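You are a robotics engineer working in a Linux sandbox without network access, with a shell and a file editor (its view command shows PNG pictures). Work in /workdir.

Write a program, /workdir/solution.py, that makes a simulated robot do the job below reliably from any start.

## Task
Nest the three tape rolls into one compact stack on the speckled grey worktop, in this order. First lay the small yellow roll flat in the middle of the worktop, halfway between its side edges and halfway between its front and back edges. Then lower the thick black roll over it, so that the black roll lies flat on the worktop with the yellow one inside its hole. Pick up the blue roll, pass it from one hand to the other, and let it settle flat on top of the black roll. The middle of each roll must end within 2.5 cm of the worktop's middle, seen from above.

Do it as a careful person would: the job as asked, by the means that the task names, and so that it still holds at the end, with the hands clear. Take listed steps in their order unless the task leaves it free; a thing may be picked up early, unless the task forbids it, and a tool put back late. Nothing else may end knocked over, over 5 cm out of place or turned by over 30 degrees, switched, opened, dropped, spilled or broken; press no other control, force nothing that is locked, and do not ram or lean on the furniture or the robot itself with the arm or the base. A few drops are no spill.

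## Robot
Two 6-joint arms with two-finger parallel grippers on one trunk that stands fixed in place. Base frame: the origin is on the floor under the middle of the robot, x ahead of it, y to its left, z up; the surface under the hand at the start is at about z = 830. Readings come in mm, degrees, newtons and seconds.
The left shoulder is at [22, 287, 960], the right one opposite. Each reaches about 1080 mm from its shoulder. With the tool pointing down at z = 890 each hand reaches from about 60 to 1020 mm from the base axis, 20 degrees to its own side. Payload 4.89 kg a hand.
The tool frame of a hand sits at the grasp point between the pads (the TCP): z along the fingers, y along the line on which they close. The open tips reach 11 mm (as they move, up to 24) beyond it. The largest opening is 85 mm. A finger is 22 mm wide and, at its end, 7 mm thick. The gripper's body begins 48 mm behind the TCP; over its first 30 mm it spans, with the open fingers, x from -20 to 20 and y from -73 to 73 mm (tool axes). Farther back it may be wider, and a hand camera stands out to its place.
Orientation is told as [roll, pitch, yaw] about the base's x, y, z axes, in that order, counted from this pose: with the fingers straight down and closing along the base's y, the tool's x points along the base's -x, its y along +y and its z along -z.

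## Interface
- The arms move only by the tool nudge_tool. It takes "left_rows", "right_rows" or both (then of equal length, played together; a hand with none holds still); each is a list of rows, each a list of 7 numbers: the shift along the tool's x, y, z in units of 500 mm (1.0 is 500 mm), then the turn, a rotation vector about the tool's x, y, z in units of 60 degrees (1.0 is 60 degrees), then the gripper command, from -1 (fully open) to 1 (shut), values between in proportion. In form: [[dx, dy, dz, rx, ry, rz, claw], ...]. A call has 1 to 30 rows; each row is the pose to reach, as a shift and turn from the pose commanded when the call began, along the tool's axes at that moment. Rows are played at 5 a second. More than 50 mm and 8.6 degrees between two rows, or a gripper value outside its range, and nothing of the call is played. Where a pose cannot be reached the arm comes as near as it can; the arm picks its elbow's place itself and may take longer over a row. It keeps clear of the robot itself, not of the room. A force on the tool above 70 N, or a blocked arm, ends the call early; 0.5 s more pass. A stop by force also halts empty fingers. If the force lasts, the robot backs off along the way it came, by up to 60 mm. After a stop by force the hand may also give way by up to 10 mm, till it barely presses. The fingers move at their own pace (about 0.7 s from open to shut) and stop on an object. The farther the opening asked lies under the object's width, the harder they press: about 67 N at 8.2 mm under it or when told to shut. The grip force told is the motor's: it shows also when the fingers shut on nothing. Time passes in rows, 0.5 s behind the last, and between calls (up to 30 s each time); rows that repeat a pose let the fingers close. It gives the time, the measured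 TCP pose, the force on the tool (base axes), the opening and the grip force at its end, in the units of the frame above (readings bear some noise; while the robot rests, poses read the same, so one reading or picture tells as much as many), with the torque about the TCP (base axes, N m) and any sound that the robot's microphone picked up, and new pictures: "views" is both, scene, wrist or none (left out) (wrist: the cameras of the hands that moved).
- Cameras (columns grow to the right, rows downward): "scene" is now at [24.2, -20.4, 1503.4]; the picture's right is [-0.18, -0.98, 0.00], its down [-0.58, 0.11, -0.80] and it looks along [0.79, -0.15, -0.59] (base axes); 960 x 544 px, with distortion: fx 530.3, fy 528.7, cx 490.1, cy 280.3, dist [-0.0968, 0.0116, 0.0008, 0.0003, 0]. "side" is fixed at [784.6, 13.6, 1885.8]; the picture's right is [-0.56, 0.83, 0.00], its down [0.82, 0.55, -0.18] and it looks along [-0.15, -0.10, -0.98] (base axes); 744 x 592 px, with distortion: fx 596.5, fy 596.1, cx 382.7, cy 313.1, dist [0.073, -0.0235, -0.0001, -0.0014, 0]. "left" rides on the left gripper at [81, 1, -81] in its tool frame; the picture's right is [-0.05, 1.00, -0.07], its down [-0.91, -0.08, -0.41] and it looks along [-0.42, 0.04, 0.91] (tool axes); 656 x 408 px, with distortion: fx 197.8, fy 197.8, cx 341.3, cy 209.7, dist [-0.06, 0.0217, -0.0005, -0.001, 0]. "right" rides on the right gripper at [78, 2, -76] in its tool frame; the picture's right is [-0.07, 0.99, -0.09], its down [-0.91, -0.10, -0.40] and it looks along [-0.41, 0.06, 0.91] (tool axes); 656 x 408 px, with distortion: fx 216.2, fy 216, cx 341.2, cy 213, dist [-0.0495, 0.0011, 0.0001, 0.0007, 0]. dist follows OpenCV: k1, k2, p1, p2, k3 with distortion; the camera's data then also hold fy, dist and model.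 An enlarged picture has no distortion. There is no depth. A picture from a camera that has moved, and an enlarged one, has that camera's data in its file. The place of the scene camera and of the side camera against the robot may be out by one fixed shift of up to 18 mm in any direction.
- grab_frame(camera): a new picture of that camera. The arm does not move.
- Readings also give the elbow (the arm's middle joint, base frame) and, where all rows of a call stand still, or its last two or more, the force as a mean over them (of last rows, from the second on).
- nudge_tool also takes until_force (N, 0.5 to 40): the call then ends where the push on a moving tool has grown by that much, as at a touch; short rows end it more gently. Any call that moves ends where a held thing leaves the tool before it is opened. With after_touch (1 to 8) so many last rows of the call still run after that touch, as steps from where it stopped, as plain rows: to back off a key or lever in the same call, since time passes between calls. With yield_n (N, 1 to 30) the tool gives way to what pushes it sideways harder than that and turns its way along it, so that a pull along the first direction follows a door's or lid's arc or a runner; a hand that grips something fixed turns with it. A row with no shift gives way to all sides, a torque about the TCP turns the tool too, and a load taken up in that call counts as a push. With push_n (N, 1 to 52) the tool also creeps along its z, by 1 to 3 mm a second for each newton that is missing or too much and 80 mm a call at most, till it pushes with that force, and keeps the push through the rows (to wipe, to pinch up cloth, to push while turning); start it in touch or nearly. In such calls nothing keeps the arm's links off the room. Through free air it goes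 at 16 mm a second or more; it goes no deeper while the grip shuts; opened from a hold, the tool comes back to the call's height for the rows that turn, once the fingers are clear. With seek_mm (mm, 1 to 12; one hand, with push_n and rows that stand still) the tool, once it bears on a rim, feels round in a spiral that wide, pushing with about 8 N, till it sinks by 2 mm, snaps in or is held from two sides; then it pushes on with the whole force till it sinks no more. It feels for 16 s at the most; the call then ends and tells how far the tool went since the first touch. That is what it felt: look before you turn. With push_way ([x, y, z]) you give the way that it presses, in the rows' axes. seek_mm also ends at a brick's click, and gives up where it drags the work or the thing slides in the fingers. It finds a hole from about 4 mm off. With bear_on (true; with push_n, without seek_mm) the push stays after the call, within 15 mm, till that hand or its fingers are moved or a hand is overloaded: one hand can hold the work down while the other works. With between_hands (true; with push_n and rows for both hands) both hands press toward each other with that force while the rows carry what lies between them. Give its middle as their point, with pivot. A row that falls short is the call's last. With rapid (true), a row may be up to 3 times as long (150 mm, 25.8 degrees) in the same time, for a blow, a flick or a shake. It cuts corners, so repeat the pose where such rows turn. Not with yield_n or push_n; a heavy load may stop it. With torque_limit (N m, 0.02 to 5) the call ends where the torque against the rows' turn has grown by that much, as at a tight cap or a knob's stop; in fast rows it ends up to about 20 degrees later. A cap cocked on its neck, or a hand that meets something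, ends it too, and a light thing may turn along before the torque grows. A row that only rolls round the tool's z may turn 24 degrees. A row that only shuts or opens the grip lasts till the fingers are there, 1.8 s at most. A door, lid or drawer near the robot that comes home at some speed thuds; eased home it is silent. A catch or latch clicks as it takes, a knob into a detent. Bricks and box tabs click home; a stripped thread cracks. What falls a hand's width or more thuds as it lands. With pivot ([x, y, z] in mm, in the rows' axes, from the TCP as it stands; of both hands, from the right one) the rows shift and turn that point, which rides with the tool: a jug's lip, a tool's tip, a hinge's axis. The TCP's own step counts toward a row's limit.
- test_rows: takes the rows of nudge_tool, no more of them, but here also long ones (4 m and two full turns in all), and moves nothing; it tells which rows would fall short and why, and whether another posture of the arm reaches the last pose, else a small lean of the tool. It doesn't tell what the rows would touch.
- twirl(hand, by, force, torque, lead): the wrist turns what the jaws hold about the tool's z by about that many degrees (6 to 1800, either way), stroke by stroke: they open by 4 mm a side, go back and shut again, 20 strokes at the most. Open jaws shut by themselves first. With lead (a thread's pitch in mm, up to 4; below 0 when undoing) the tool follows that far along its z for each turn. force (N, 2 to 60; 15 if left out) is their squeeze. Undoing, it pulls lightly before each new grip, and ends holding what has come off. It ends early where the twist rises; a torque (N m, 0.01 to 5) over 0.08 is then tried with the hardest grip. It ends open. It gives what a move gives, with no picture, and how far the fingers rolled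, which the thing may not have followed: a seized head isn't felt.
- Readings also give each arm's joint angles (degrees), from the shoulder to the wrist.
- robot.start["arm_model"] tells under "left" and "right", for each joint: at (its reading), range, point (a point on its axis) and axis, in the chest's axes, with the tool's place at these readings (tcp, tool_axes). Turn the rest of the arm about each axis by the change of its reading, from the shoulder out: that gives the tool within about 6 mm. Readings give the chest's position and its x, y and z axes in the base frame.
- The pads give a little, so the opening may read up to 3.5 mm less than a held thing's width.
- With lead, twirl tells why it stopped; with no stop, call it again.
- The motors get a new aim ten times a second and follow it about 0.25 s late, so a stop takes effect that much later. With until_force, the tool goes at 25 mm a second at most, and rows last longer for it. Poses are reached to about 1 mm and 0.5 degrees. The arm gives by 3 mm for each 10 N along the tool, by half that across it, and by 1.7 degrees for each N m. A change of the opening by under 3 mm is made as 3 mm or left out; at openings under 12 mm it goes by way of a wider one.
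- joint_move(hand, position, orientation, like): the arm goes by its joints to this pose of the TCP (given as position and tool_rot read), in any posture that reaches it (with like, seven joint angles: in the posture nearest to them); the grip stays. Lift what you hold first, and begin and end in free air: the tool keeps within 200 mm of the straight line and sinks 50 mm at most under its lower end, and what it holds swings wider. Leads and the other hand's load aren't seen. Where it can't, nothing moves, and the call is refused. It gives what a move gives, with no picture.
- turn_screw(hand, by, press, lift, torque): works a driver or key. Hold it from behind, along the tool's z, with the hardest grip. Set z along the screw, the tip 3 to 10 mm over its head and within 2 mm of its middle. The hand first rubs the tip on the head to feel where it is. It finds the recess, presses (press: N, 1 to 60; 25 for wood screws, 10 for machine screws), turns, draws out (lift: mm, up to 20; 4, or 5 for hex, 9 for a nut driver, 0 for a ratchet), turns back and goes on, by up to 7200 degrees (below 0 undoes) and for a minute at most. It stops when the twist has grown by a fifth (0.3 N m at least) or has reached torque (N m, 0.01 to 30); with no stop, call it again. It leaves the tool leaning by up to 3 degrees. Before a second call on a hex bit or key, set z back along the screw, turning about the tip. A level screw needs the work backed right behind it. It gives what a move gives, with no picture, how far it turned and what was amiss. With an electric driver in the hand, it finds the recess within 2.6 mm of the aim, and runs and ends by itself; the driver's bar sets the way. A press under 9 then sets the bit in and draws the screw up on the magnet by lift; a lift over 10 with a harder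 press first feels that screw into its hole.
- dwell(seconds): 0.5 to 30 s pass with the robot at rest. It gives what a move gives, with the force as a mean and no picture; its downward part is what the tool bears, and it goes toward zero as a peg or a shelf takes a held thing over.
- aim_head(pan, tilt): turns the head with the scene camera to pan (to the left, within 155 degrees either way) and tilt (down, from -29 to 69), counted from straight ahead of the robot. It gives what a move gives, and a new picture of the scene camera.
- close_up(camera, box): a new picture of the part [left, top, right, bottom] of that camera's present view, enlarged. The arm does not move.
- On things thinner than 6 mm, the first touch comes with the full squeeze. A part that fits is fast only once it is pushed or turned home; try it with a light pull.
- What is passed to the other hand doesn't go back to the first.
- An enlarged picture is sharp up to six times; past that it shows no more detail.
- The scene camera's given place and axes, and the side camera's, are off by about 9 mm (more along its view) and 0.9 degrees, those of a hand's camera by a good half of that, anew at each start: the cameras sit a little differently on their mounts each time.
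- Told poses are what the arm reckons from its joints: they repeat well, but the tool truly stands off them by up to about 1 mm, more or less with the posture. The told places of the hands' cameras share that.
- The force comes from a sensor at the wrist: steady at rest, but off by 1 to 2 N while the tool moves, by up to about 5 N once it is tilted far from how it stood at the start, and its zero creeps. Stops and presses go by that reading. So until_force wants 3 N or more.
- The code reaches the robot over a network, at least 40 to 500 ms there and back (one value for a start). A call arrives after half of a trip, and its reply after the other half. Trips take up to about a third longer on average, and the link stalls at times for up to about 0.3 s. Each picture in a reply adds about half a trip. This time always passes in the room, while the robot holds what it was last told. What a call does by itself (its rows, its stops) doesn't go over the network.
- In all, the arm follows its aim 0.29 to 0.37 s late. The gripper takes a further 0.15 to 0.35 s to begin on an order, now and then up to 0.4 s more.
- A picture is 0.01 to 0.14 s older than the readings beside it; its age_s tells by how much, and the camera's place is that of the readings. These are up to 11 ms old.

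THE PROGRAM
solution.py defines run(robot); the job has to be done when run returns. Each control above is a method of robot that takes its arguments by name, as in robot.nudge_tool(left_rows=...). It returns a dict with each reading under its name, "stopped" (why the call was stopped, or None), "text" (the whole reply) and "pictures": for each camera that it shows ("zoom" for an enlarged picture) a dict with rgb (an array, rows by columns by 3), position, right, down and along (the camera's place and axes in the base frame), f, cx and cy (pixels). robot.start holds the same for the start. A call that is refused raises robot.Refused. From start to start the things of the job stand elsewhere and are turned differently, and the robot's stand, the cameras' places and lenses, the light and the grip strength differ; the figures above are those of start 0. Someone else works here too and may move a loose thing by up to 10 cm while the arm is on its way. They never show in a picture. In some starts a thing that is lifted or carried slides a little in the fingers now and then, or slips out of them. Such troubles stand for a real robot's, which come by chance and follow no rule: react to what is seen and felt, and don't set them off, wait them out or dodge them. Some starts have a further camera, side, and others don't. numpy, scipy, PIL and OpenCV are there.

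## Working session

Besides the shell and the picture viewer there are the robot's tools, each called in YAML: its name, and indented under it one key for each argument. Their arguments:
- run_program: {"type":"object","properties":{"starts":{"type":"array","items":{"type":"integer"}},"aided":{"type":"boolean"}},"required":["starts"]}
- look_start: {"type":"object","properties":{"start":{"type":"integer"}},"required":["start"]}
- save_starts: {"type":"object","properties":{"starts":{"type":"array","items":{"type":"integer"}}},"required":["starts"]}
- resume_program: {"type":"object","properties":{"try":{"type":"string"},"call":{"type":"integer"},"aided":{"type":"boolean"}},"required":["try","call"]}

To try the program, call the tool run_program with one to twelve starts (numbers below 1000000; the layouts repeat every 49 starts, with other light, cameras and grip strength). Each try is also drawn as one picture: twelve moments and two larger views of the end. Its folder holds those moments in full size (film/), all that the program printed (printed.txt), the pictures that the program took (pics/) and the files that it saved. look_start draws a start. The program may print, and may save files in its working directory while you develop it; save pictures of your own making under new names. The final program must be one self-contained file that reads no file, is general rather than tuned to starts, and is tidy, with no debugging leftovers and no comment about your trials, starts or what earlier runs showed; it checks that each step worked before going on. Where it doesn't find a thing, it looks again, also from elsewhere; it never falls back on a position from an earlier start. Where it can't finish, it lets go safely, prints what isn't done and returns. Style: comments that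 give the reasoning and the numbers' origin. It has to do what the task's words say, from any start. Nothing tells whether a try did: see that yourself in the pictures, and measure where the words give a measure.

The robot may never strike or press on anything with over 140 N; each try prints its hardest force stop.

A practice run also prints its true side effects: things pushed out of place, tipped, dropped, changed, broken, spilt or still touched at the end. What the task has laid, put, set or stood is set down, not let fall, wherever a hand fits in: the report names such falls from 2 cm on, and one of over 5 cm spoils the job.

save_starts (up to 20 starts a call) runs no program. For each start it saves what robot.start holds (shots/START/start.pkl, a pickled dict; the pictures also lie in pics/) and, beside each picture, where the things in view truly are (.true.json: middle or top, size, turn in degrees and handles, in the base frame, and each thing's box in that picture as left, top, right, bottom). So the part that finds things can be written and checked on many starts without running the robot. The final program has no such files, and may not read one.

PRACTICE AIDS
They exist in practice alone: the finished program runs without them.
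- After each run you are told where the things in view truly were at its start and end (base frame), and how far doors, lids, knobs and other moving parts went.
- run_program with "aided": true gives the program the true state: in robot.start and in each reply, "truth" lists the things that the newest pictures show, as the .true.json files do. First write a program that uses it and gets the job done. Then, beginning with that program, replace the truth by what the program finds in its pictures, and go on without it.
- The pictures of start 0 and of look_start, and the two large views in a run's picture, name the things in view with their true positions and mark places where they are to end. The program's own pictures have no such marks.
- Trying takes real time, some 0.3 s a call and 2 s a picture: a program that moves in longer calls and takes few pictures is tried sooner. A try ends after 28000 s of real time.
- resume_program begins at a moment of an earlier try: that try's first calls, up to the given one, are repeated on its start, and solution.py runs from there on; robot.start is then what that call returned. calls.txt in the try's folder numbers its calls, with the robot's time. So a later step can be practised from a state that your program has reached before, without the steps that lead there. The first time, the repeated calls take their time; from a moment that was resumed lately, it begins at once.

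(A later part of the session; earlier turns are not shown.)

```bash
cd /workdir/dev && cat src/70_job.py
```

```text
# ------------------------------------------------------------------- the job

class Job:
    """Looks at the worktop, does the first step that is still open, and looks again. So a
    roll that has slipped or been moved is simply found and fetched once more."""

    ROUNDS = 16             # the three steps, the last look, and room for mishaps
    FREE_STRIDE = 40.0      # mm a row: 200 mm/s with an empty hand,
    LOADED_STRIDE = 22.0    # 110 mm/s with a roll
    # How near the middle each roll has to be. The task allows 25 mm, of which 5 are kept
    # for the error of the survey; the lower rolls keep more, as the next is laid on them.
    ALLOWED = {"yellow": 15.0, "black": 18.0, "blue": 20.0}

    def __init__(self, robot):
        self.robot = robot
        self.body = Body(robot)
        self.calibration = self.worktop = self.plan = None
        # The hands start well above everything, so that height is free to move in.
        self.free_height = max(self.body.tool(hand).place[2] for hand in HANDS)
        self.giver = None        # the hand that first had the blue roll
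        self.passed = False      # whether it has handed it on
        self.open_steps = ["yellow", "black", "blue"]

    # ---- moving

    def move(self, hand, stations, stride=None):
        """Follow the stations. A stop or a lost load is a setback."""
        stride = stride or (self.LOADED_STRIDE if self.holding(hand) else self.FREE_STRIDE)
        stopped = self.body.play({hand: poses_along(hand, stations, stride, eased=True)})
        self.check_holds()
        if stopped:
            raise Setback("the %s hand was %s" % (hand, stopped))

    def go(self, hand, goal, stride=None):
        self.move(hand, [self.body.tool(hand), goal], stride)

    def travel(self, hand, goal):
        self.move(hand, self.plan.route(hand, goal))

    def trim(self, hand, goal):
        """Work off the millimetre or so by which a longer move may miss its pose."""
        for _ in range(2):
            self.body.settle()
            if np.linalg.norm(self.body.tool(hand).place - goal.place) < 0.6:
                break
            self.go(hand, goal, 5.0)

    def feel(self, hand, goal, stride, force=5.0):
        """Move toward the goal till something is touched; gives how far short it ended.
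        The force reading wanders by 2 N, so 5 N is the lightest touch that is sure."""
        self.body.play({hand: poses_along(hand, [self.body.tool(hand), goal], stride)},
                       until_force=force)
        self.check_holds()
        return float(np.linalg.norm(self.body.tool(hand).place - goal.place))

    def rise(self, hand, height):
        self.go(hand, self.body.tool(hand).shifted(height * UP), 12.0)

    def park(self, hands=HANDS):
        """Take the hands back in front of their shoulders, out of the head's view."""
        for hand in hands:
            place = [400.0, self.body.arms[hand].shoulder[1] - 35.0, self.free_height]
            pose = Pose(place, attitude(60.0 * INWARD[hand], 0.0))
            if np.linalg.norm(self.body.tool(hand).place - pose.place) > 15.0:
                (self.travel if self.plan else self.go)(hand, pose)

    # ---- seeing

    def view(self, camera, points=None):
        view = self.body.close_up(camera, points)
        if self.calibration:
            view = self.calibration.apply(view)
        view = view.without(self.body.shapes(camera))
        view.open = cv2.erode(view.open, np.ones((7, 7), np.uint8))
        return view

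    def view_of(self, camera, roll, margin=22.0):
        return self.view(camera, roll.outline(margin))

    def finder(self, view, colour):
        rolls = self.plan.lying() + [self.plan.held(hand) for hand in self.plan.holds]
        return RollFinder(view, colour, self.worktop, rolls)

    def overview(self):
        corners = self.worktop.corners(25.0)
        return self.view("scene", np.vstack([corners, corners + 60.0 * UP]))

    def frame_worktop(self):
        """An enlarged head picture that the speckled top fills, and the top's outline in it."""
        # First all that the arms can reach, from a hand's length below them downward.
        reach = np.array([[430.0, 0.0, 0.0], [900.0, 650.0, 0.0], [900.0, -650.0, 0.0],
                          [1450.0, 0.0, 0.0]])
        reach = np.vstack([reach + (self.free_height - depth) * UP for depth in (200.0, 400.0)])
        for pan in (-5.0, -30.0, 20.0):
            self.body.aim_head(pan, 38.0)
            view = self.view("scene", reach @ turn(np.radians(pan) * UP).T)
            outline = speckled_region(view)
            if outline is not None:
                outline = outline.mean(0) + 1.12 * (outline - outline.mean(0))
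                view = self.view("scene", view.pose.place + 1000.0 * view.rays(outline))
                outline = speckled_region(view)
            if outline is not None:
                return view, outline
        raise Setback("the speckled worktop is not in view")

    def within_reach(self, hand, pose):
        """The pose, drawn toward the shoulder till the arm takes it with ease."""
        arm = self.body.arms[hand]
        for _ in range(20):
            if arm.solve(pose, 30.0) is not None:
                return pose
            pose = pose.shifted(20.0 * toward(bearing(arm.shoulder - pose.place)))
        raise Setback("the %s arm has no posture for looking at the worktop" % hand)

    def survey(self):
        """Calibrate the cameras on the worktop's pattern, and measure the worktop."""
        self.calibration = None
        self.park()
        overview, outline = self.frame_worktop()
        self.calibration = calibration = Calibration(overview)

        def rough_middle(z):
            (x, y), _, _ = cv2.minAreaRect(overview.on_level(outline, z)[:, :2].astype(np.float32))
            return np.array([x, y, z])

        def look_from(hand, place, heading, lean):
            self.go(hand, self.within_reach(
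                hand, Pose(place, attitude(INWARD[hand] * heading, lean))))
            return calibration.add(self.view(hand))

        # Till the height is known, the hand stays as high as it started.
        ahead = toward(bearing(rough_middle(self.free_height - 300.0)))
        if not any(look_from("right", distance * ahead + self.free_height * UP, 50.0, 30.0)
                   for distance in (700.0, 800.0, 600.0)):
            raise Setback("the worktop's pattern can't be made out from the hand")
        # Turning shows a camera's sideways error, leaning its error in height. Each entry:
        # ahead of the middle, toward the hand's own side, above the top, heading, lean.
        stations = ((-150, 60, 190, 110, 25), (-130, 30, 180, 55, 5),
                    (-200, 90, 165, 45, 55), (-30, 20, 200, 50, 40))
        for hand in ("right", "left"):
            for forward, aside, height, heading, lean in stations:
                offset = [forward, -INWARD[hand] * aside, height]
                look_from(hand, rough_middle(calibration.z) + offset, heading, lean)
            self.park([hand])
        if min(map(calibration.count, HANDS)) < 3:
            raise Setback("too few hand views show the worktop's pattern")
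        worktop = Worktop(calibration, rough_middle(calibration.z))
        if worktop.filled < 0.5 or worktop.spilled > 0.03:
            raise Setback("the worktop's edges don't make a rectangle")
        self.worktop, self.plan = worktop, Planner(self.body, worktop)
        print("worktop: middle %s, size %s" % (worktop.middle.round(1), (2 * worktop.half).round()))

    def peer(self, point):
        """A hand's view from as straight above the point as an arm can get."""
        hand = min(HANDS, key=lambda hand: apart(point, self.body.arms[hand].shoulder))
        self.park([other(hand)])
        self.body.opening[hand] = FULL_OPENING
        axes = attitude(self.plan.headings(hand, point)[1], 35.0)
        place = at_height(point - axes @ self.body.mounts[hand].place, self.worktop.z + 185.0)
        self.travel(hand, self.within_reach(hand, Pose(place, axes)))
        return self.view(hand, at_height(point, self.worktop.z) + 150.0 * toward(
            np.arange(0.0, 360.0, 30.0)))

    def spot(self, view, colour):
        """Look for one roll in a view and note where it lies; tells whether it was seen."""
        finder, roll = self.finder(view, colour), self.plan.rolls.get(colour)
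        if roll:
            roll = finder.anywhere(roll)
        else:
            # At first sight it is measured, in a picture that it fills.
            roll = finder.flat(Roll(colour, np.zeros(3), Roll.USUAL[colour]), finder.UNSIZED)
            if roll:
                finder = self.finder(self.view_of(view.camera, roll), colour)
                roll = finder.best([roll], finder.UNSIZED) or roll
        if roll:
            self.plan.rolls[colour] = roll
        return roll is not None

    def look(self):
        """Find all three rolls anew: from the head, and what is hidden there from above."""
        self.park()
        overview = self.overview()
        missing = ["blue", "black", "yellow"]
        # Twice, as one roll may only be made out once it is known what covers it.
        for _ in range(2):
            missing = [colour for colour in missing if not self.spot(overview, colour)]
        rolls = self.plan.rolls
        self.plan.clutter = self.worktop.clutter(overview, rolls.values())
        if not missing:
            return
        points = [rolls[colour].top for colour in missing + list(rolls) if colour in rolls]
        points += [self.worktop.middle, *(self.worktop.middle + self.worktop.corners(0.0)) / 2]
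        for i, point in enumerate(points):
            if missing and all(apart(point, earlier) > 40.0 for earlier in points[:i]):
                view = self.peer(point)
                missing = [colour for colour in missing if not self.spot(view, colour)]
        self.plan.clutter = self.worktop.clutter(overview, rolls.values())
        self.park()
        if missing:
            raise Setback("the %s roll is not to be seen on the worktop" % " and the ".join(missing))

    # ---- holding

    def holding(self, hand):
        return self.plan is not None and hand in self.plan.holds

    def check_holds(self):
        """Fingers that have closed by a further 7 mm have nothing between them any more."""
        lost = [self.plan.release(hand) for hand in filter(self.holding, HANDS)
                if self.body.gap(hand) < self.plan.holds[hand].gap - 7.0]
        if lost:
            raise Setback("the %s roll has slipped from the fingers" % lost[0].roll.colour)

    def measure_hold(self, hand):
        """See how the roll sits in the fingers; gives how far that is from what was thought."""
        self.body.settle()
        view = self.view_of(hand, self.plan.held(hand))
        self.check_holds()
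        expected, tool = self.plan.held(hand), self.body.tool(hand)
        roll = self.finder(view, expected.colour).gripped(expected, tool)
        if roll is None:
            raise Setback("the %s roll can't be made out in the hand" % expected.colour)
        self.plan.holds[hand] = Hold(roll, tool, self.body.gap(hand))
        return roll.offset(expected)

    def shut_on(self, hand, roll, grip):
        """Shut the fingers, and check by their opening that the roll is between them."""
        self.body.set_opening(hand, grip.closing)
        # The pads give by up to 3.5 mm.
        if not -7.0 < self.body.gap(hand) - grip.gap < 5.0:
            self.body.set_opening(hand, grip.opening)
            raise Setback("the %s hand did not get hold of the %s roll" % (hand, roll.colour))
        self.plan.holds[hand] = Hold(roll, self.body.tool(hand), self.body.gap(hand))

    def let_go(self, hand, level=None):
        """Open by 9 mm a side, which frees the roll and keeps off what is round it."""
        hold = self.plan.release(hand, level)
        self.body.set_opening(hand, hold.gap + 18.0)
        if self.body.gap(hand) < self.body.opening[hand] - 4.0:
            self.body.set_opening(hand, hold.gap + 18.0)

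    # ---- the steps

    def approach(self, hand, colour, pose, opening):
        """Go to above the pose that was planned for a roll, and see that it is still there."""
        planned = self.plan.rolls[colour]
        self.body.opening[hand] = opening
        self.travel(hand, pose.shifted(Planner.HOVER * UP))
        roll = self.sight(hand, colour)
        if roll.offset(planned) > 8.0:
            raise Setback("the %s roll has been moved" % colour)
        return roll

    def pick(self, colour, picking):
        """Pick a roll up as planned, aiming by the hand's own camera."""
        _, hand, grip, heading = picking
        pose = grip.pose(self.plan.rolls[colour], heading)
        roll = self.approach(hand, colour, pose, grip.opening)
        pose = grip.pose(roll, heading)
        way_out = roll.axis if roll.tilt < 5.0 else -pose.axes[:, 2]
        mouth = pose.shifted((grip.depth + 8.0) * way_out / (way_out @ roll.axis))
        self.go(hand, mouth, 12.0)
        self.trim(hand, mouth)
        if self.feel(hand, pose, 4.0) > 3.0:
            raise Setback("the fingers met something on the way to the %s roll" % colour)
        if self.sight(hand, colour).offset(roll) > 4.0:
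            raise Setback("the %s roll has shifted under the hand" % colour)
        self.shut_on(hand, roll, grip)
        if colour == "blue" and self.giver is None:
            self.giver = hand
        self.rise(hand, Planner.HOVER - 3.0)
        self.measure_hold(hand)

    def sight(self, hand, colour):
        """Measure a lying roll with the hand's camera; it must be about where it was."""
        roll = self.plan.rolls[colour]
        roll = self.finder(self.view_of(hand, roll), colour).confirm(roll)
        if roll is None:
            raise Setback("the %s roll is no longer where it was" % colour)
        self.plan.rolls[colour] = roll
        return roll

    def laying_pose(self, hand, foot):
        laying = self.plan.laying(hand, self.plan.holds[hand], foot)
        if laying is None:
            raise Setback("as the %s hand holds its roll, it can't lay it there" % hand)
        return laying[1]

    def aim_at(self, hand, colour, foot, hover):
        """Stop short of the roll that the held one is to go on, where the camera sees it
        past the held one, and measure it; gives `foot` moved onto its axis."""
        pose = self.laying_pose(hand, foot)
        heading, points = pose.angles()[0], self.plan.outline(hand)
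        options = []
        for swerve, rise in itertools.product((0.0, -30.0, 30.0), (0.0, 15.0, 40.0)):
            short = pose.shifted((hover + rise) * UP - 100.0 * toward(heading + swerve))
            if self.plan.strain(hand, [short]) is not None:
                cost = self.plan.crowding(short.carry(points)) + abs(swerve) / 30 + rise / 8
                options.append((cost, short))
        if options:
            self.travel(hand, cheapest(options)[1])
        self.measure_hold(hand)
        base = self.sight(hand, colour)
        if apart(base.top, self.worktop.middle) > self.ALLOWED[colour]:
            raise Setback("the %s roll is no longer in the middle" % colour)
        return at_height(base.top, foot[2])

    def lay(self, hand, foot, hover):
        """Bring the held roll level to `hover` mm above `foot`, lower it till it bears, and
        let go. It may have slid on the way, so it is measured again before it goes down."""
        heading = self.laying_pose(hand, foot).angles()[0]
        for _ in range(5):
            self.travel(hand, self.plan.holds[hand].pose(foot, heading).shifted(hover * UP))
            if self.measure_hold(hand) > 2.0:
                heading = self.laying_pose(hand, foot).angles()[0]
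                continue
            pose = self.plan.holds[hand].pose(foot, heading)
            self.trim(hand, pose.shifted(hover * UP))
            # Slowly over the last millimetres, as a stop takes 0.3 s to act.
            if self.feel(hand, pose.shifted(5.0 * UP), 3.0) < 2.0:
                self.feel(hand, pose.shifted(-4.0 * UP), 1.0)
            if self.body.tool(hand).place[2] - pose.place[2] < 3.0:
                self.let_go(hand, foot[2])
                return self.rise(hand, Planner.HOVER)
            self.go(hand, pose.shifted(hover * UP), 8.0)
        raise Setback("the %s roll does not come down flat" % self.plan.held(hand).colour)

    def hands_for(self, colour):
        """The blue roll stays with the hand that had it first till it is passed on, and
        then never goes back to that hand."""
        if colour != "blue" or self.giver is None:
            return HANDS
        return (other(self.giver),) if self.passed else (self.giver,)

    def fetching(self, colour, foot):
        return cheapest(self.plan.picking(hand, self.plan.rolls[colour], foot)
                        for hand in self.hands_for(colour))

    def put_aside(self, hand, near):
        """Lay what the hand holds on the nearest bare spot that it can."""
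        hold = self.plan.holds[hand]
        for margin in (35.0, 10.0):
            for foot in itertools.islice(self.plan.free_spots(hold.roll, near, margin), 60):
                if self.plan.laying(hand, hold, foot):
                    return self.lay(hand, foot, 35.0)
        raise Setback("there is no bare spot for the %s roll" % hold.roll.colour)

    def drag(self, colour):
        """Draw a roll that no grip gets at toward the robot."""
        planned = self.plan.rolls[colour]
        dragging = cheapest(way for hand in HANDS for way in self.plan.draggings(hand, planned))
        if dragging is None:
            raise Setback("no hand can get at the %s roll" % colour)
        _, hand, pose, shift = dragging
        pose = pose.shifted(self.approach(hand, colour, pose, 0.0).top - planned.top)
        self.trim(hand, pose.shifted(20.0 * UP))
        self.feel(hand, pose.shifted(-4.0 * UP), 1.5)
        # The arm gives 0.2 mm a newton, so 2 mm past a touch it bears down with 10 N.
        self.go(hand, self.body.tool(hand).shifted(-2.0 * UP), 1.0)
        self.feel(hand, self.body.tool(hand).shifted(shift), 4.0, 15.0)
        self.back_off(hand)

    def bring_near(self, colour):
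        """Move a roll that is in the way, or out of reach of the hand that needs it, to the
        robot's side of the worktop, where both hands get at it."""
        picking = self.fetching(colour, None)
        if picking is None:
            return self.drag(colour)
        self.pick(colour, picking)
        self.put_aside(picking[1], self.worktop.middle - 200.0 * toward(0.0))

    def stack(self, colour):
        """Bring one roll to its place in the stack."""
        rolls = self.plan.rolls
        base = {"yellow": None, "black": "yellow", "blue": "black"}[colour]
        foot = self.worktop.middle if base is None else rolls[base].top
        hover = 14.0
        if colour == "black":
            foot, hover = at_height(foot, self.worktop.z), hover + rolls["yellow"].height
        if colour == "blue" and not self.passed:
            picking = self.giving(foot)
        else:
            picking = self.fetching(colour, foot)
        if picking is None:
            return self.bring_near(colour)
        hand = picking[1]
        self.pick(colour, picking)
        if colour == "blue" and not self.passed:
            hand = self.pass_over(hand, foot)
        if base:
            foot = self.aim_at(hand, base, foot, hover)
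        self.lay(hand, foot, hover)

    def giving(self, foot):
        """How to pick the blue roll up so that the other hand can lay it at `foot`."""
        roll, options = self.plan.rolls["blue"], []
        for giver in self.hands_for("blue"):
            picking = self.plan.picking(giver, roll, liked_lean=Planner.PASSING_LEAN)
            taking = cheapest(self.plan.takings(other(giver), roll, foot))
            if picking and taking:
                options.append((picking[0] + taking[0], *picking[1:]))
        return cheapest(options)

    def pass_over(self, giver, foot):
        """Pass the blue roll on in the air; the giver opens only once the taker holds it."""
        taker = other(giver)
        giving, grip, heading = self.plan.meeting(giver, foot)
        self.travel(giver, giving)
        if self.measure_hold(giver) > 5.0:
            giving, grip, heading = self.plan.meeting(giver, foot)
            self.travel(giver, giving)
            self.measure_hold(giver)

        def taking(back):
            pose = grip.pose(self.plan.held(giver), heading)
            return pose.shifted(-back * pose.axes[:, 2])

        self.body.opening[taker] = grip.opening
        self.travel(taker, taking(100.0))
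        self.go(taker, taking(40.0), 15.0)
        # By the taker's own camera, so that the two arms' errors don't add up.
        view = self.view_of(taker, self.plan.held(giver))
        self.check_holds()
        roll = self.finder(view, "blue").gripped(self.plan.held(giver), self.body.tool(giver))
        if roll:
            self.plan.holds[giver] = Hold(roll, self.body.tool(giver), self.body.gap(giver))
        else:
            self.measure_hold(giver)
        self.trim(taker, taking(35.0))
        if self.feel(taker, taking(0.0), 4.0) > 3.0:
            raise Setback("the %s hand met something on the way to the blue roll" % taker)
        self.shut_on(taker, self.plan.held(giver), grip)
        self.let_go(giver)
        self.check_holds()
        self.passed = True
        self.back_off(giver)
        self.park([giver])
        self.measure_hold(taker)
        return taker

    def back_off(self, hand):
        tool = self.body.tool(hand)
        self.go(hand, tool.shifted(-100.0 * tool.axes[:, 2]), 15.0)

    # ---- judging

    def in_place(self, colour):
        """Whether that roll lies as it should, given that those before it do."""
        roll, black, yellow = (self.plan.rolls[c] for c in (colour, "black", "yellow"))
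        level = black.top[2] if colour == "blue" else self.worktop.z
        if colour == "black" and apart(roll.top, yellow.top) > roll.hole - yellow.radius + 3.0:
            return False
        if colour == "blue" and not (self.passed and apart(roll.top, black.top) < 12.0):
            return False
        return (roll.tilt < 4.0 and abs(roll.lowest - level) < 5.0
                and apart(roll.top, self.worktop.middle) < self.ALLOWED[colour])

    def in_the_way(self, colour):
        """A later roll that lies on or round this one, or where this one is to go."""
        roll = self.plan.rolls[colour]
        for later in reversed(self.open_steps[1:]):
            later = self.plan.rolls[later]
            touching = later.radius + roll.radius
            covers = apart(later.top, roll.top) < touching - 3.0 and later.top[2] > roll.top[2]
            if covers or apart(later.top, self.worktop.middle) < touching + 5.0:
                return later.colour
        return None

    def set_down(self, hand):
        """The last resort: lower the roll on the spot, as it hangs, till it bears."""
        tool = self.body.tool(hand)
        self.feel(hand, Pose(at_height(tool.place, self.worktop.z + 15.0), tool.axes), 3.0)
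        self.let_go(hand)

    def recover(self):
        """After a setback: get the empty hands out of things, and set down what is held."""
        self.body.settle()
        self.attempt(self.check_holds)
        for hand in sorted(HANDS, key=self.holding):
            if self.holding(hand):
                self.attempt(self.put_aside, hand, self.plan.held(hand).top)
            if self.holding(hand):
                self.attempt(self.set_down, hand)
            if self.plan and self.body.tool(hand).place[2] < self.worktop.z + 130.0:
                self.attempt(self.back_off, hand)
            self.attempt(self.park, [hand])

    def attempt(self, step, *arguments):
        """Do one step; tells whether it went through. A fit to a picture with nothing
        useful in it ends in one of the numerical errors."""
        try:
            step(*arguments)
        except (Setback, self.robot.Refused, ValueError, cv2.error) as setback:
            print("setback:", setback)
            return False
        return True

    def advance(self):
        """See how things stand, and do the first step that is still open."""
        if self.plan is None:
            self.survey()
        self.look()
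        self.open_steps = list(itertools.dropwhile(self.in_place, self.ALLOWED))
        if self.open_steps:
            obstacle = self.in_the_way(self.open_steps[0])
            if obstacle:
                self.bring_near(obstacle)
            else:
                self.stack(self.open_steps[0])

    def run(self):
        for _ in range(self.ROUNDS):
            if not self.attempt(self.advance):
                self.recover()
            if not self.open_steps:
                print("done; off the middle by", ", ".join(
                    "%.0f mm (%s)" % (apart(roll.top, self.worktop.middle), roll.colour)
                    for roll in self.plan.rolls.values()))
                return
        print("not done: not seen in place is the %s roll" % " and the ".join(self.open_steps))


def run(robot):
    Job(robot).run()
```

```bash
cd /workdir/dev && cat src/20_worktop.py src/25_worktop.py
```

```text
# ------------------------------------------------- calibration on the speckle

class Chart:
    """A square, level grid onto which pictures are drawn as if seen from above."""

    def __init__(self, middle, half_width, cell):
        steps = np.arange(-half_width, half_width, cell)
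        x, y = np.meshgrid(steps, steps)
        self.points = np.stack([x, y, np.zeros_like(x)], -1) + middle
        self.cell = cell

    def place(self, cells):
        """The base-frame points of (column, row) positions."""
        cells = np.asarray(cells, float)
        return self.points[0, 0] + np.concatenate([cells * self.cell, 0 * cells[..., :1]], -1)

    def speckle(self, view):
        """The view's fine pattern on this grid, and where the view covers it. The grains
        are 2 to 3 mm wide; the clip keeps an object's edge from outweighing them."""
        pixels = view.project(self.points)
        grey = sample(view.log_grey(), pixels)
        pattern = blur(grey, 1.0 / self.cell) - blur(grey, 3.5 / self.cell)
        return np.clip(pattern, -0.1, 0.1), view.sees(pixels)


def speckled_region(view):
    """Outline (pixels) of the largest finely patterned region. The median over a window
    ignores lone edges, so walls, shelves and their outlines all count as smooth."""
    grey = view.log_grey()
    grain = np.abs(blur(grey, 0.8) - blur(grey, 2.0))
    grain = cv2.medianBlur(np.clip(grain * 4000, 0, 255).astype(np.uint8), 21) * view.open
    _, mask = cv2.threshold(grain, 0, 1, cv2.THRESH_OTSU)
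    mask = cv2.morphologyEx(mask, cv2.MORPH_OPEN,
                            cv2.getStructuringElement(cv2.MORPH_ELLIPSE, (19, 19)))
    outlines, _ = cv2.findContours(mask, cv2.RETR_EXTERNAL, cv2.CHAIN_APPROX_SIMPLE)
    largest = max(outlines, key=cv2.contourArea, default=None)
    if largest is None or cv2.contourArea(largest) < 0.03 * mask.size:
        return None
    return cv2.convexHull(largest)[:, 0].astype(float)


def match_speckle(view, overview, z, slack, stride=35.0):
    """Pixels of a hand's view and of the head's overview that show the same spots of the
    worktop, which is taken to be at height z. `slack` (mm) is how far to search."""
    chart = Chart(at_height(view.pose.place, z), 260.0 + slack, 1.25)
    near, covered = chart.speckle(view)
    far, _ = chart.speckle(overview)
    half, search = 20, int(slack / chart.cell)
    edge = half + search
    spots = range(edge, len(near) - edge, int(stride / chart.cell))
    pairs = []
    for row, col in itertools.product(spots, spots):
        patch = np.s_[row - half:row + half + 1, col - half:col + half + 1]
        if not covered[patch].all() or near[patch].std() < 0.004:
            continue
        window = far[row - edge:row + edge + 1, col - edge:col + edge + 1]
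        score = cv2.matchTemplate(window, near[patch], cv2.TM_CCOEFF_NORMED)
        r, c = np.unravel_index(score.argmax(), score.shape)
        # A 50 mm patch holds some 200 grains: chance correlations stay under 0.3.
        if score[r, c] > 0.5 and 0 < r < 2 * search and 0 < c < 2 * search:
            pairs.append([col, row, col + c - search + peak_offset(*score[r, c - 1:c + 2]),
                          row + r - search + peak_offset(*score[r - 1:r + 2, c])])
    if len(pairs) < 6:
        return np.zeros((0, 2)), np.zeros((0, 2))
    pairs = np.array(pairs)
    # Spots of one plane agree on one homography; those on things that stand on it do not.
    _, agree = cv2.findHomography(pairs[:, :2], pairs[:, 2:], cv2.RANSAC, 0.8)
    pairs = pairs[agree.ravel() > 0]
    return view.project(chart.place(pairs[:, :2])), overview.project(chart.place(pairs[:, 2:]))


class Calibration:
    """The cameras' mounting errors and the worktop's height. The arms' poses are good to
    a millimetre, so views of the same grains from several poses give all of these away."""

    # Expected errors in mm and radians, from the robot's description.
    SPREAD = {"scene": np.repeat([10.0, 0.016], 3), "left": np.repeat([5.0, 0.009], 3),
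              "right": np.repeat([5.0, 0.009], 3)}
    POSE_SPREAD = np.repeat([0.4, 0.001], 3)
    MATCH_SPREAD = 0.3

    def __init__(self, overview):
        self.overview = overview
        self.errors = {camera: np.zeros(6) for camera in self.SPREAD}
        self.z = None
        self.matches = []

    def apply(self, view):
        return view.corrected(self.errors[view.camera])

    def count(self, camera):
        return sum(view.camera == camera for view, _, _ in self.matches)

    def add(self, view):
        """Take in one more view from a hand; tells whether it showed enough worktop."""
        def matched(z, slack, stride=35.0):
            return match_speckle(self.apply(view), self.apply(self.overview), z, slack, stride)

        z = self.z
        if z is None:
            # The patterns only match at about the right scale, that is, the right height.
            heights = view.pose.place[2] - np.geomspace(200.0, 650.0, 26)
            z = max(heights, key=lambda height: len(matched(height, 90.0, 50.0)[0]))
        near, far = matched(z, 90.0 if self.z is None else 25.0)
        if len(near) < 12:
            return False
        self.z = z
        self.matches.append((view, near, far))
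        self.solve()
        # With the charts now laid exactly over each other, more spots match, and better.
        near, far = matched(self.z, 5.0, 25.0)
        if len(near) >= 12:
            self.matches[-1] = (view, near, far)
            self.solve()
        return True

    def solve(self):
        """Least squares over z, the mounting errors and a small error of each arm pose,
        the errors counted in their expected spreads."""
        def errors_of(x):
            return {camera: x[1 + 6 * i:7 + 6 * i] * spread
                    for i, (camera, spread) in enumerate(self.SPREAD.items())}

        def misfit(x):
            errors, z = errors_of(x), self.z + x[0]
            overview = self.overview.corrected(errors["scene"])
            parts = [x[1:]]
            for (view, near, far), wobble in zip(self.matches, x[19:].reshape(-1, 6)):
                view = view.corrected(errors[view.camera] + wobble * self.POSE_SPREAD)
                gap = view.on_level(near, z) - overview.on_level(far, z)
                parts.append(gap[:, :2].ravel() / self.MATCH_SPREAD)
            return np.concatenate(parts)

        x = least_squares(misfit, np.zeros(19 + 6 * len(self.matches)), method="lm").x
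        self.errors, self.z = errors_of(x), self.z + x[0]


# --------------------------------------------------------------- the worktop

class Worktop:
    """The worktop's rectangle, and what stands on it besides the rolls.

    Only spots that truly lie in the top face look alike from the head and from a hand.
    That tells the top from the slab's speckled sides and from the walls of like colour,
    and it shows even a clear jug as a hole in the pattern."""

    ALIKE = 0.65      # correlation: bare worktop gives over 0.9, anything else under 0.4
    TALLEST = 150.0   # how tall a thing is taken to be where no camera sees over it

    def __init__(self, calibration, rough_middle):
        self.z = calibration.z
        self.chart = Chart(at_height(rough_middle, self.z), 560.0, 1.25)
        views = [calibration.apply(view) for view, _, _ in calibration.matches]
        self.patterns = [(view.pose.place, *self.chart.speckle(view)) for view in views]
        overview = calibration.apply(calibration.overview)
        self.fit(np.max(self.likeness(overview), axis=0) > self.ALIKE)
        self.sharpen(views + [overview])

    def likeness(self, overview):
        """For each hand view, its local correlation with the overview."""
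        window = 5.0 / self.chart.cell
        far, _ = self.chart.speckle(overview)
        far_power = blur(far * far, window)
        return [blur(far * near * covered, window)
                / np.sqrt(far_power * blur(near * near, window) + 1e-10)
                for _, near, covered in self.patterns]

    def fit(self, bare):
        """Each edge is the line at which the bare area ends most abruptly."""
        labels, _ = ndimage.label(ndimage.binary_opening(bare, iterations=5))
        if not labels.any():
            raise Setback("the worktop's pattern can't be made out")
        points = self.chart.points[labels == np.bincount(labels[labels > 0]).argmax()]

        def edges(direction):
            along = points @ toward(direction)
            first = along.min() - 20.0
            counts = np.bincount((along - first).astype(int), minlength=int(np.ptp(along)) + 40)
            slope = ndimage.gaussian_filter1d(counts.astype(float), 3.0, order=1)
            return np.ptp(slope), first + slope.argmax() + 0.5, first + slope.argmin() + 0.5

        yaw = max(np.arange(0.0, 90.0, 0.5), key=lambda a: edges(a)[0] + edges(a + 90)[0])
        limits = np.array([edges(yaw)[1:], edges(yaw + 90)[1:]])
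        self.axes = toward(np.array([yaw, yaw + 90]))
        self.middle = limits.mean(1) @ self.axes + self.z * UP
        self.half = (limits[:, 1] - limits[:, 0]) / 2
        # How much of the rectangle is seen bare, and how much bare top lies outside it.
        self.filled = len(points) * self.chart.cell ** 2 / (4 * self.half.prod())
        self.spilled = float(np.mean(self.inside(points) < -8.0))

    def sharpen(self, views):
        """The correlation's window smears the outline by up to 15 mm. The edge itself is
        the step in brightness that falls on the same line in all views."""
        offsets = np.arange(-22.0, 12.0)
        lengthwise = np.linspace(-0.9, 0.9, 240)[:, None, None]
        greys = [view.log_grey() for view in views]
        for k, sign in itertools.product((0, 1), (-1, 1)):
            outward = sign * self.axes[k]
            points = (self.middle + lengthwise * self.half[1 - k] * self.axes[1 - k]
                      + (self.half[k] + offsets[:, None]) * outward)
            votes = np.zeros(len(offsets))
            for view, grey in zip(views, greys):
                pixels = view.project(points)
                # In 8 stretches with one vote each, as things hide parts of the edge.
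                stretches = sample(grey, pixels).reshape(8, -1, len(offsets)).mean(1)
                seen = view.sees(pixels).reshape(8, -1).all(1)
                steps = np.gradient(stretches[seen], axis=1) ** 2
                votes += (steps / (steps.sum(1, keepdims=True) + 1e-4)).sum(0)
            if votes.any():
                offset = offsets[ndimage.gaussian_filter1d(votes, 1.5).argmax()]
                self.middle = self.middle + outward * offset / 2
                self.half[k] += offset / 2

    def inside(self, points):
        """How far within the edges the points lie, seen from above."""
        return (self.half - np.abs((points - self.middle) @ self.axes.T)).min(-1)

    def beyond(self, points):
        """How far past the two edges that face away from the robot the points lie."""
        away = np.sign(self.axes @ self.middle)
        return ((points - self.middle) @ self.axes.T * away - self.half).max(-1)

    def corners(self, margin):
        signs = np.array([[1, 1], [1, -1], [-1, -1], [-1, 1]])
        return self.middle + signs * (self.half + margin) @ self.axes

    def clutter(self, overview, rolls):
        """A height map of the other things: each spot that the head doesn't see bare is
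        filled up to where some camera's line of sight to bare worktop passes over it."""
        step = 4
        thin = np.s_[::step, ::step]
        cell, points = step * self.chart.cell, self.chart.points[thin]
        bare = [likeness[thin] > self.ALIKE for likeness in self.likeness(overview)]
        bare.append(np.any(bare, axis=0))
        lenses = [lens for lens, _, _ in self.patterns] + [overview.pose.place]
        pattern, covered = self.chart.speckle(
            overview.without([roll.outline(8.0) for roll in rolls]))
        on_top = covered[thin] & (self.inside(points) > 8.0)
        # Worktop that merely was hidden from the hands is still grainy; things are not.
        grain = cv2.medianBlur((np.abs(pattern) * 2500).astype(np.uint8), 13)[thin]
        doubtful = on_top & ~bare[-1]
        smooth = doubtful & (grain < 0.6 * np.median(grain[bare[-1] & on_top]))
        smooth = ndimage.binary_opening(smooth, np.ones((2, 2)))
        standing = doubtful & ndimage.binary_dilation(smooth, iterations=6)
        heights = np.zeros(standing.shape)
        for height in np.arange(cell, self.TALLEST + 1, cell):
            heights[standing] = height
            for lens, seen_bare in zip(lenses, bare):
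                rays = points[standing] + height * UP - lens
                ground = lens + rays * (self.z - lens[2]) / rays[:, 2:]
                cells = ((ground - points[0, 0]) / cell).T[1::-1]
                standing[standing] = ~ndimage.map_coordinates(seen_bare, cells, order=0)
        return Clutter(points[0, 0], cell, heights)


class Clutter:
    """Distances to a height map. A handle or spout stands out over bare worktop and is
    not in the map, so the tall things are kept apart and given a wider berth."""

    WIDE = 36.0   # half the width from which a thing may be a vessel, however low it seems

    def __init__(self, corner, cell, heights):
        self.corner, self.cell = corner, cell
        # Lines of sight pass through a clear vessel, so whatever is wide counts as tall.
        wide = ndimage.distance_transform_edt(ndimage.binary_fill_holes(heights)) * cell > self.WIDE
        tall = ndimage.binary_opening(heights > 70.0, iterations=3)
        if wide.any():
            tall |= ndimage.distance_transform_edt(~wide) * cell <= self.WIDE
        # The correlation's window eats into each thing's outline; that is given back here.
        tall = ndimage.binary_dilation(tall, iterations=2)
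        self.heights = np.maximum(ndimage.grey_dilation(heights, 3), tall * Worktop.TALLEST)
        solid = np.arange(0.0, 240.0, cell)[:, None, None] < self.heights
        self.fields = [ndimage.distance_transform_edt(~part) * cell if part.any() else None
                       for part in (solid, solid & tall)]

    def distances(self, points):
        """The least distance of the points to anything, and to anything tall."""
        cells = ((points - self.corner) / self.cell).T[::-1]
        cells[0] = np.maximum(cells[0], 0.0)
        return [1e3 if field is None else
                float(ndimage.map_coordinates(field, cells, order=0, cval=1e3).min())
                for field in self.fields]
```

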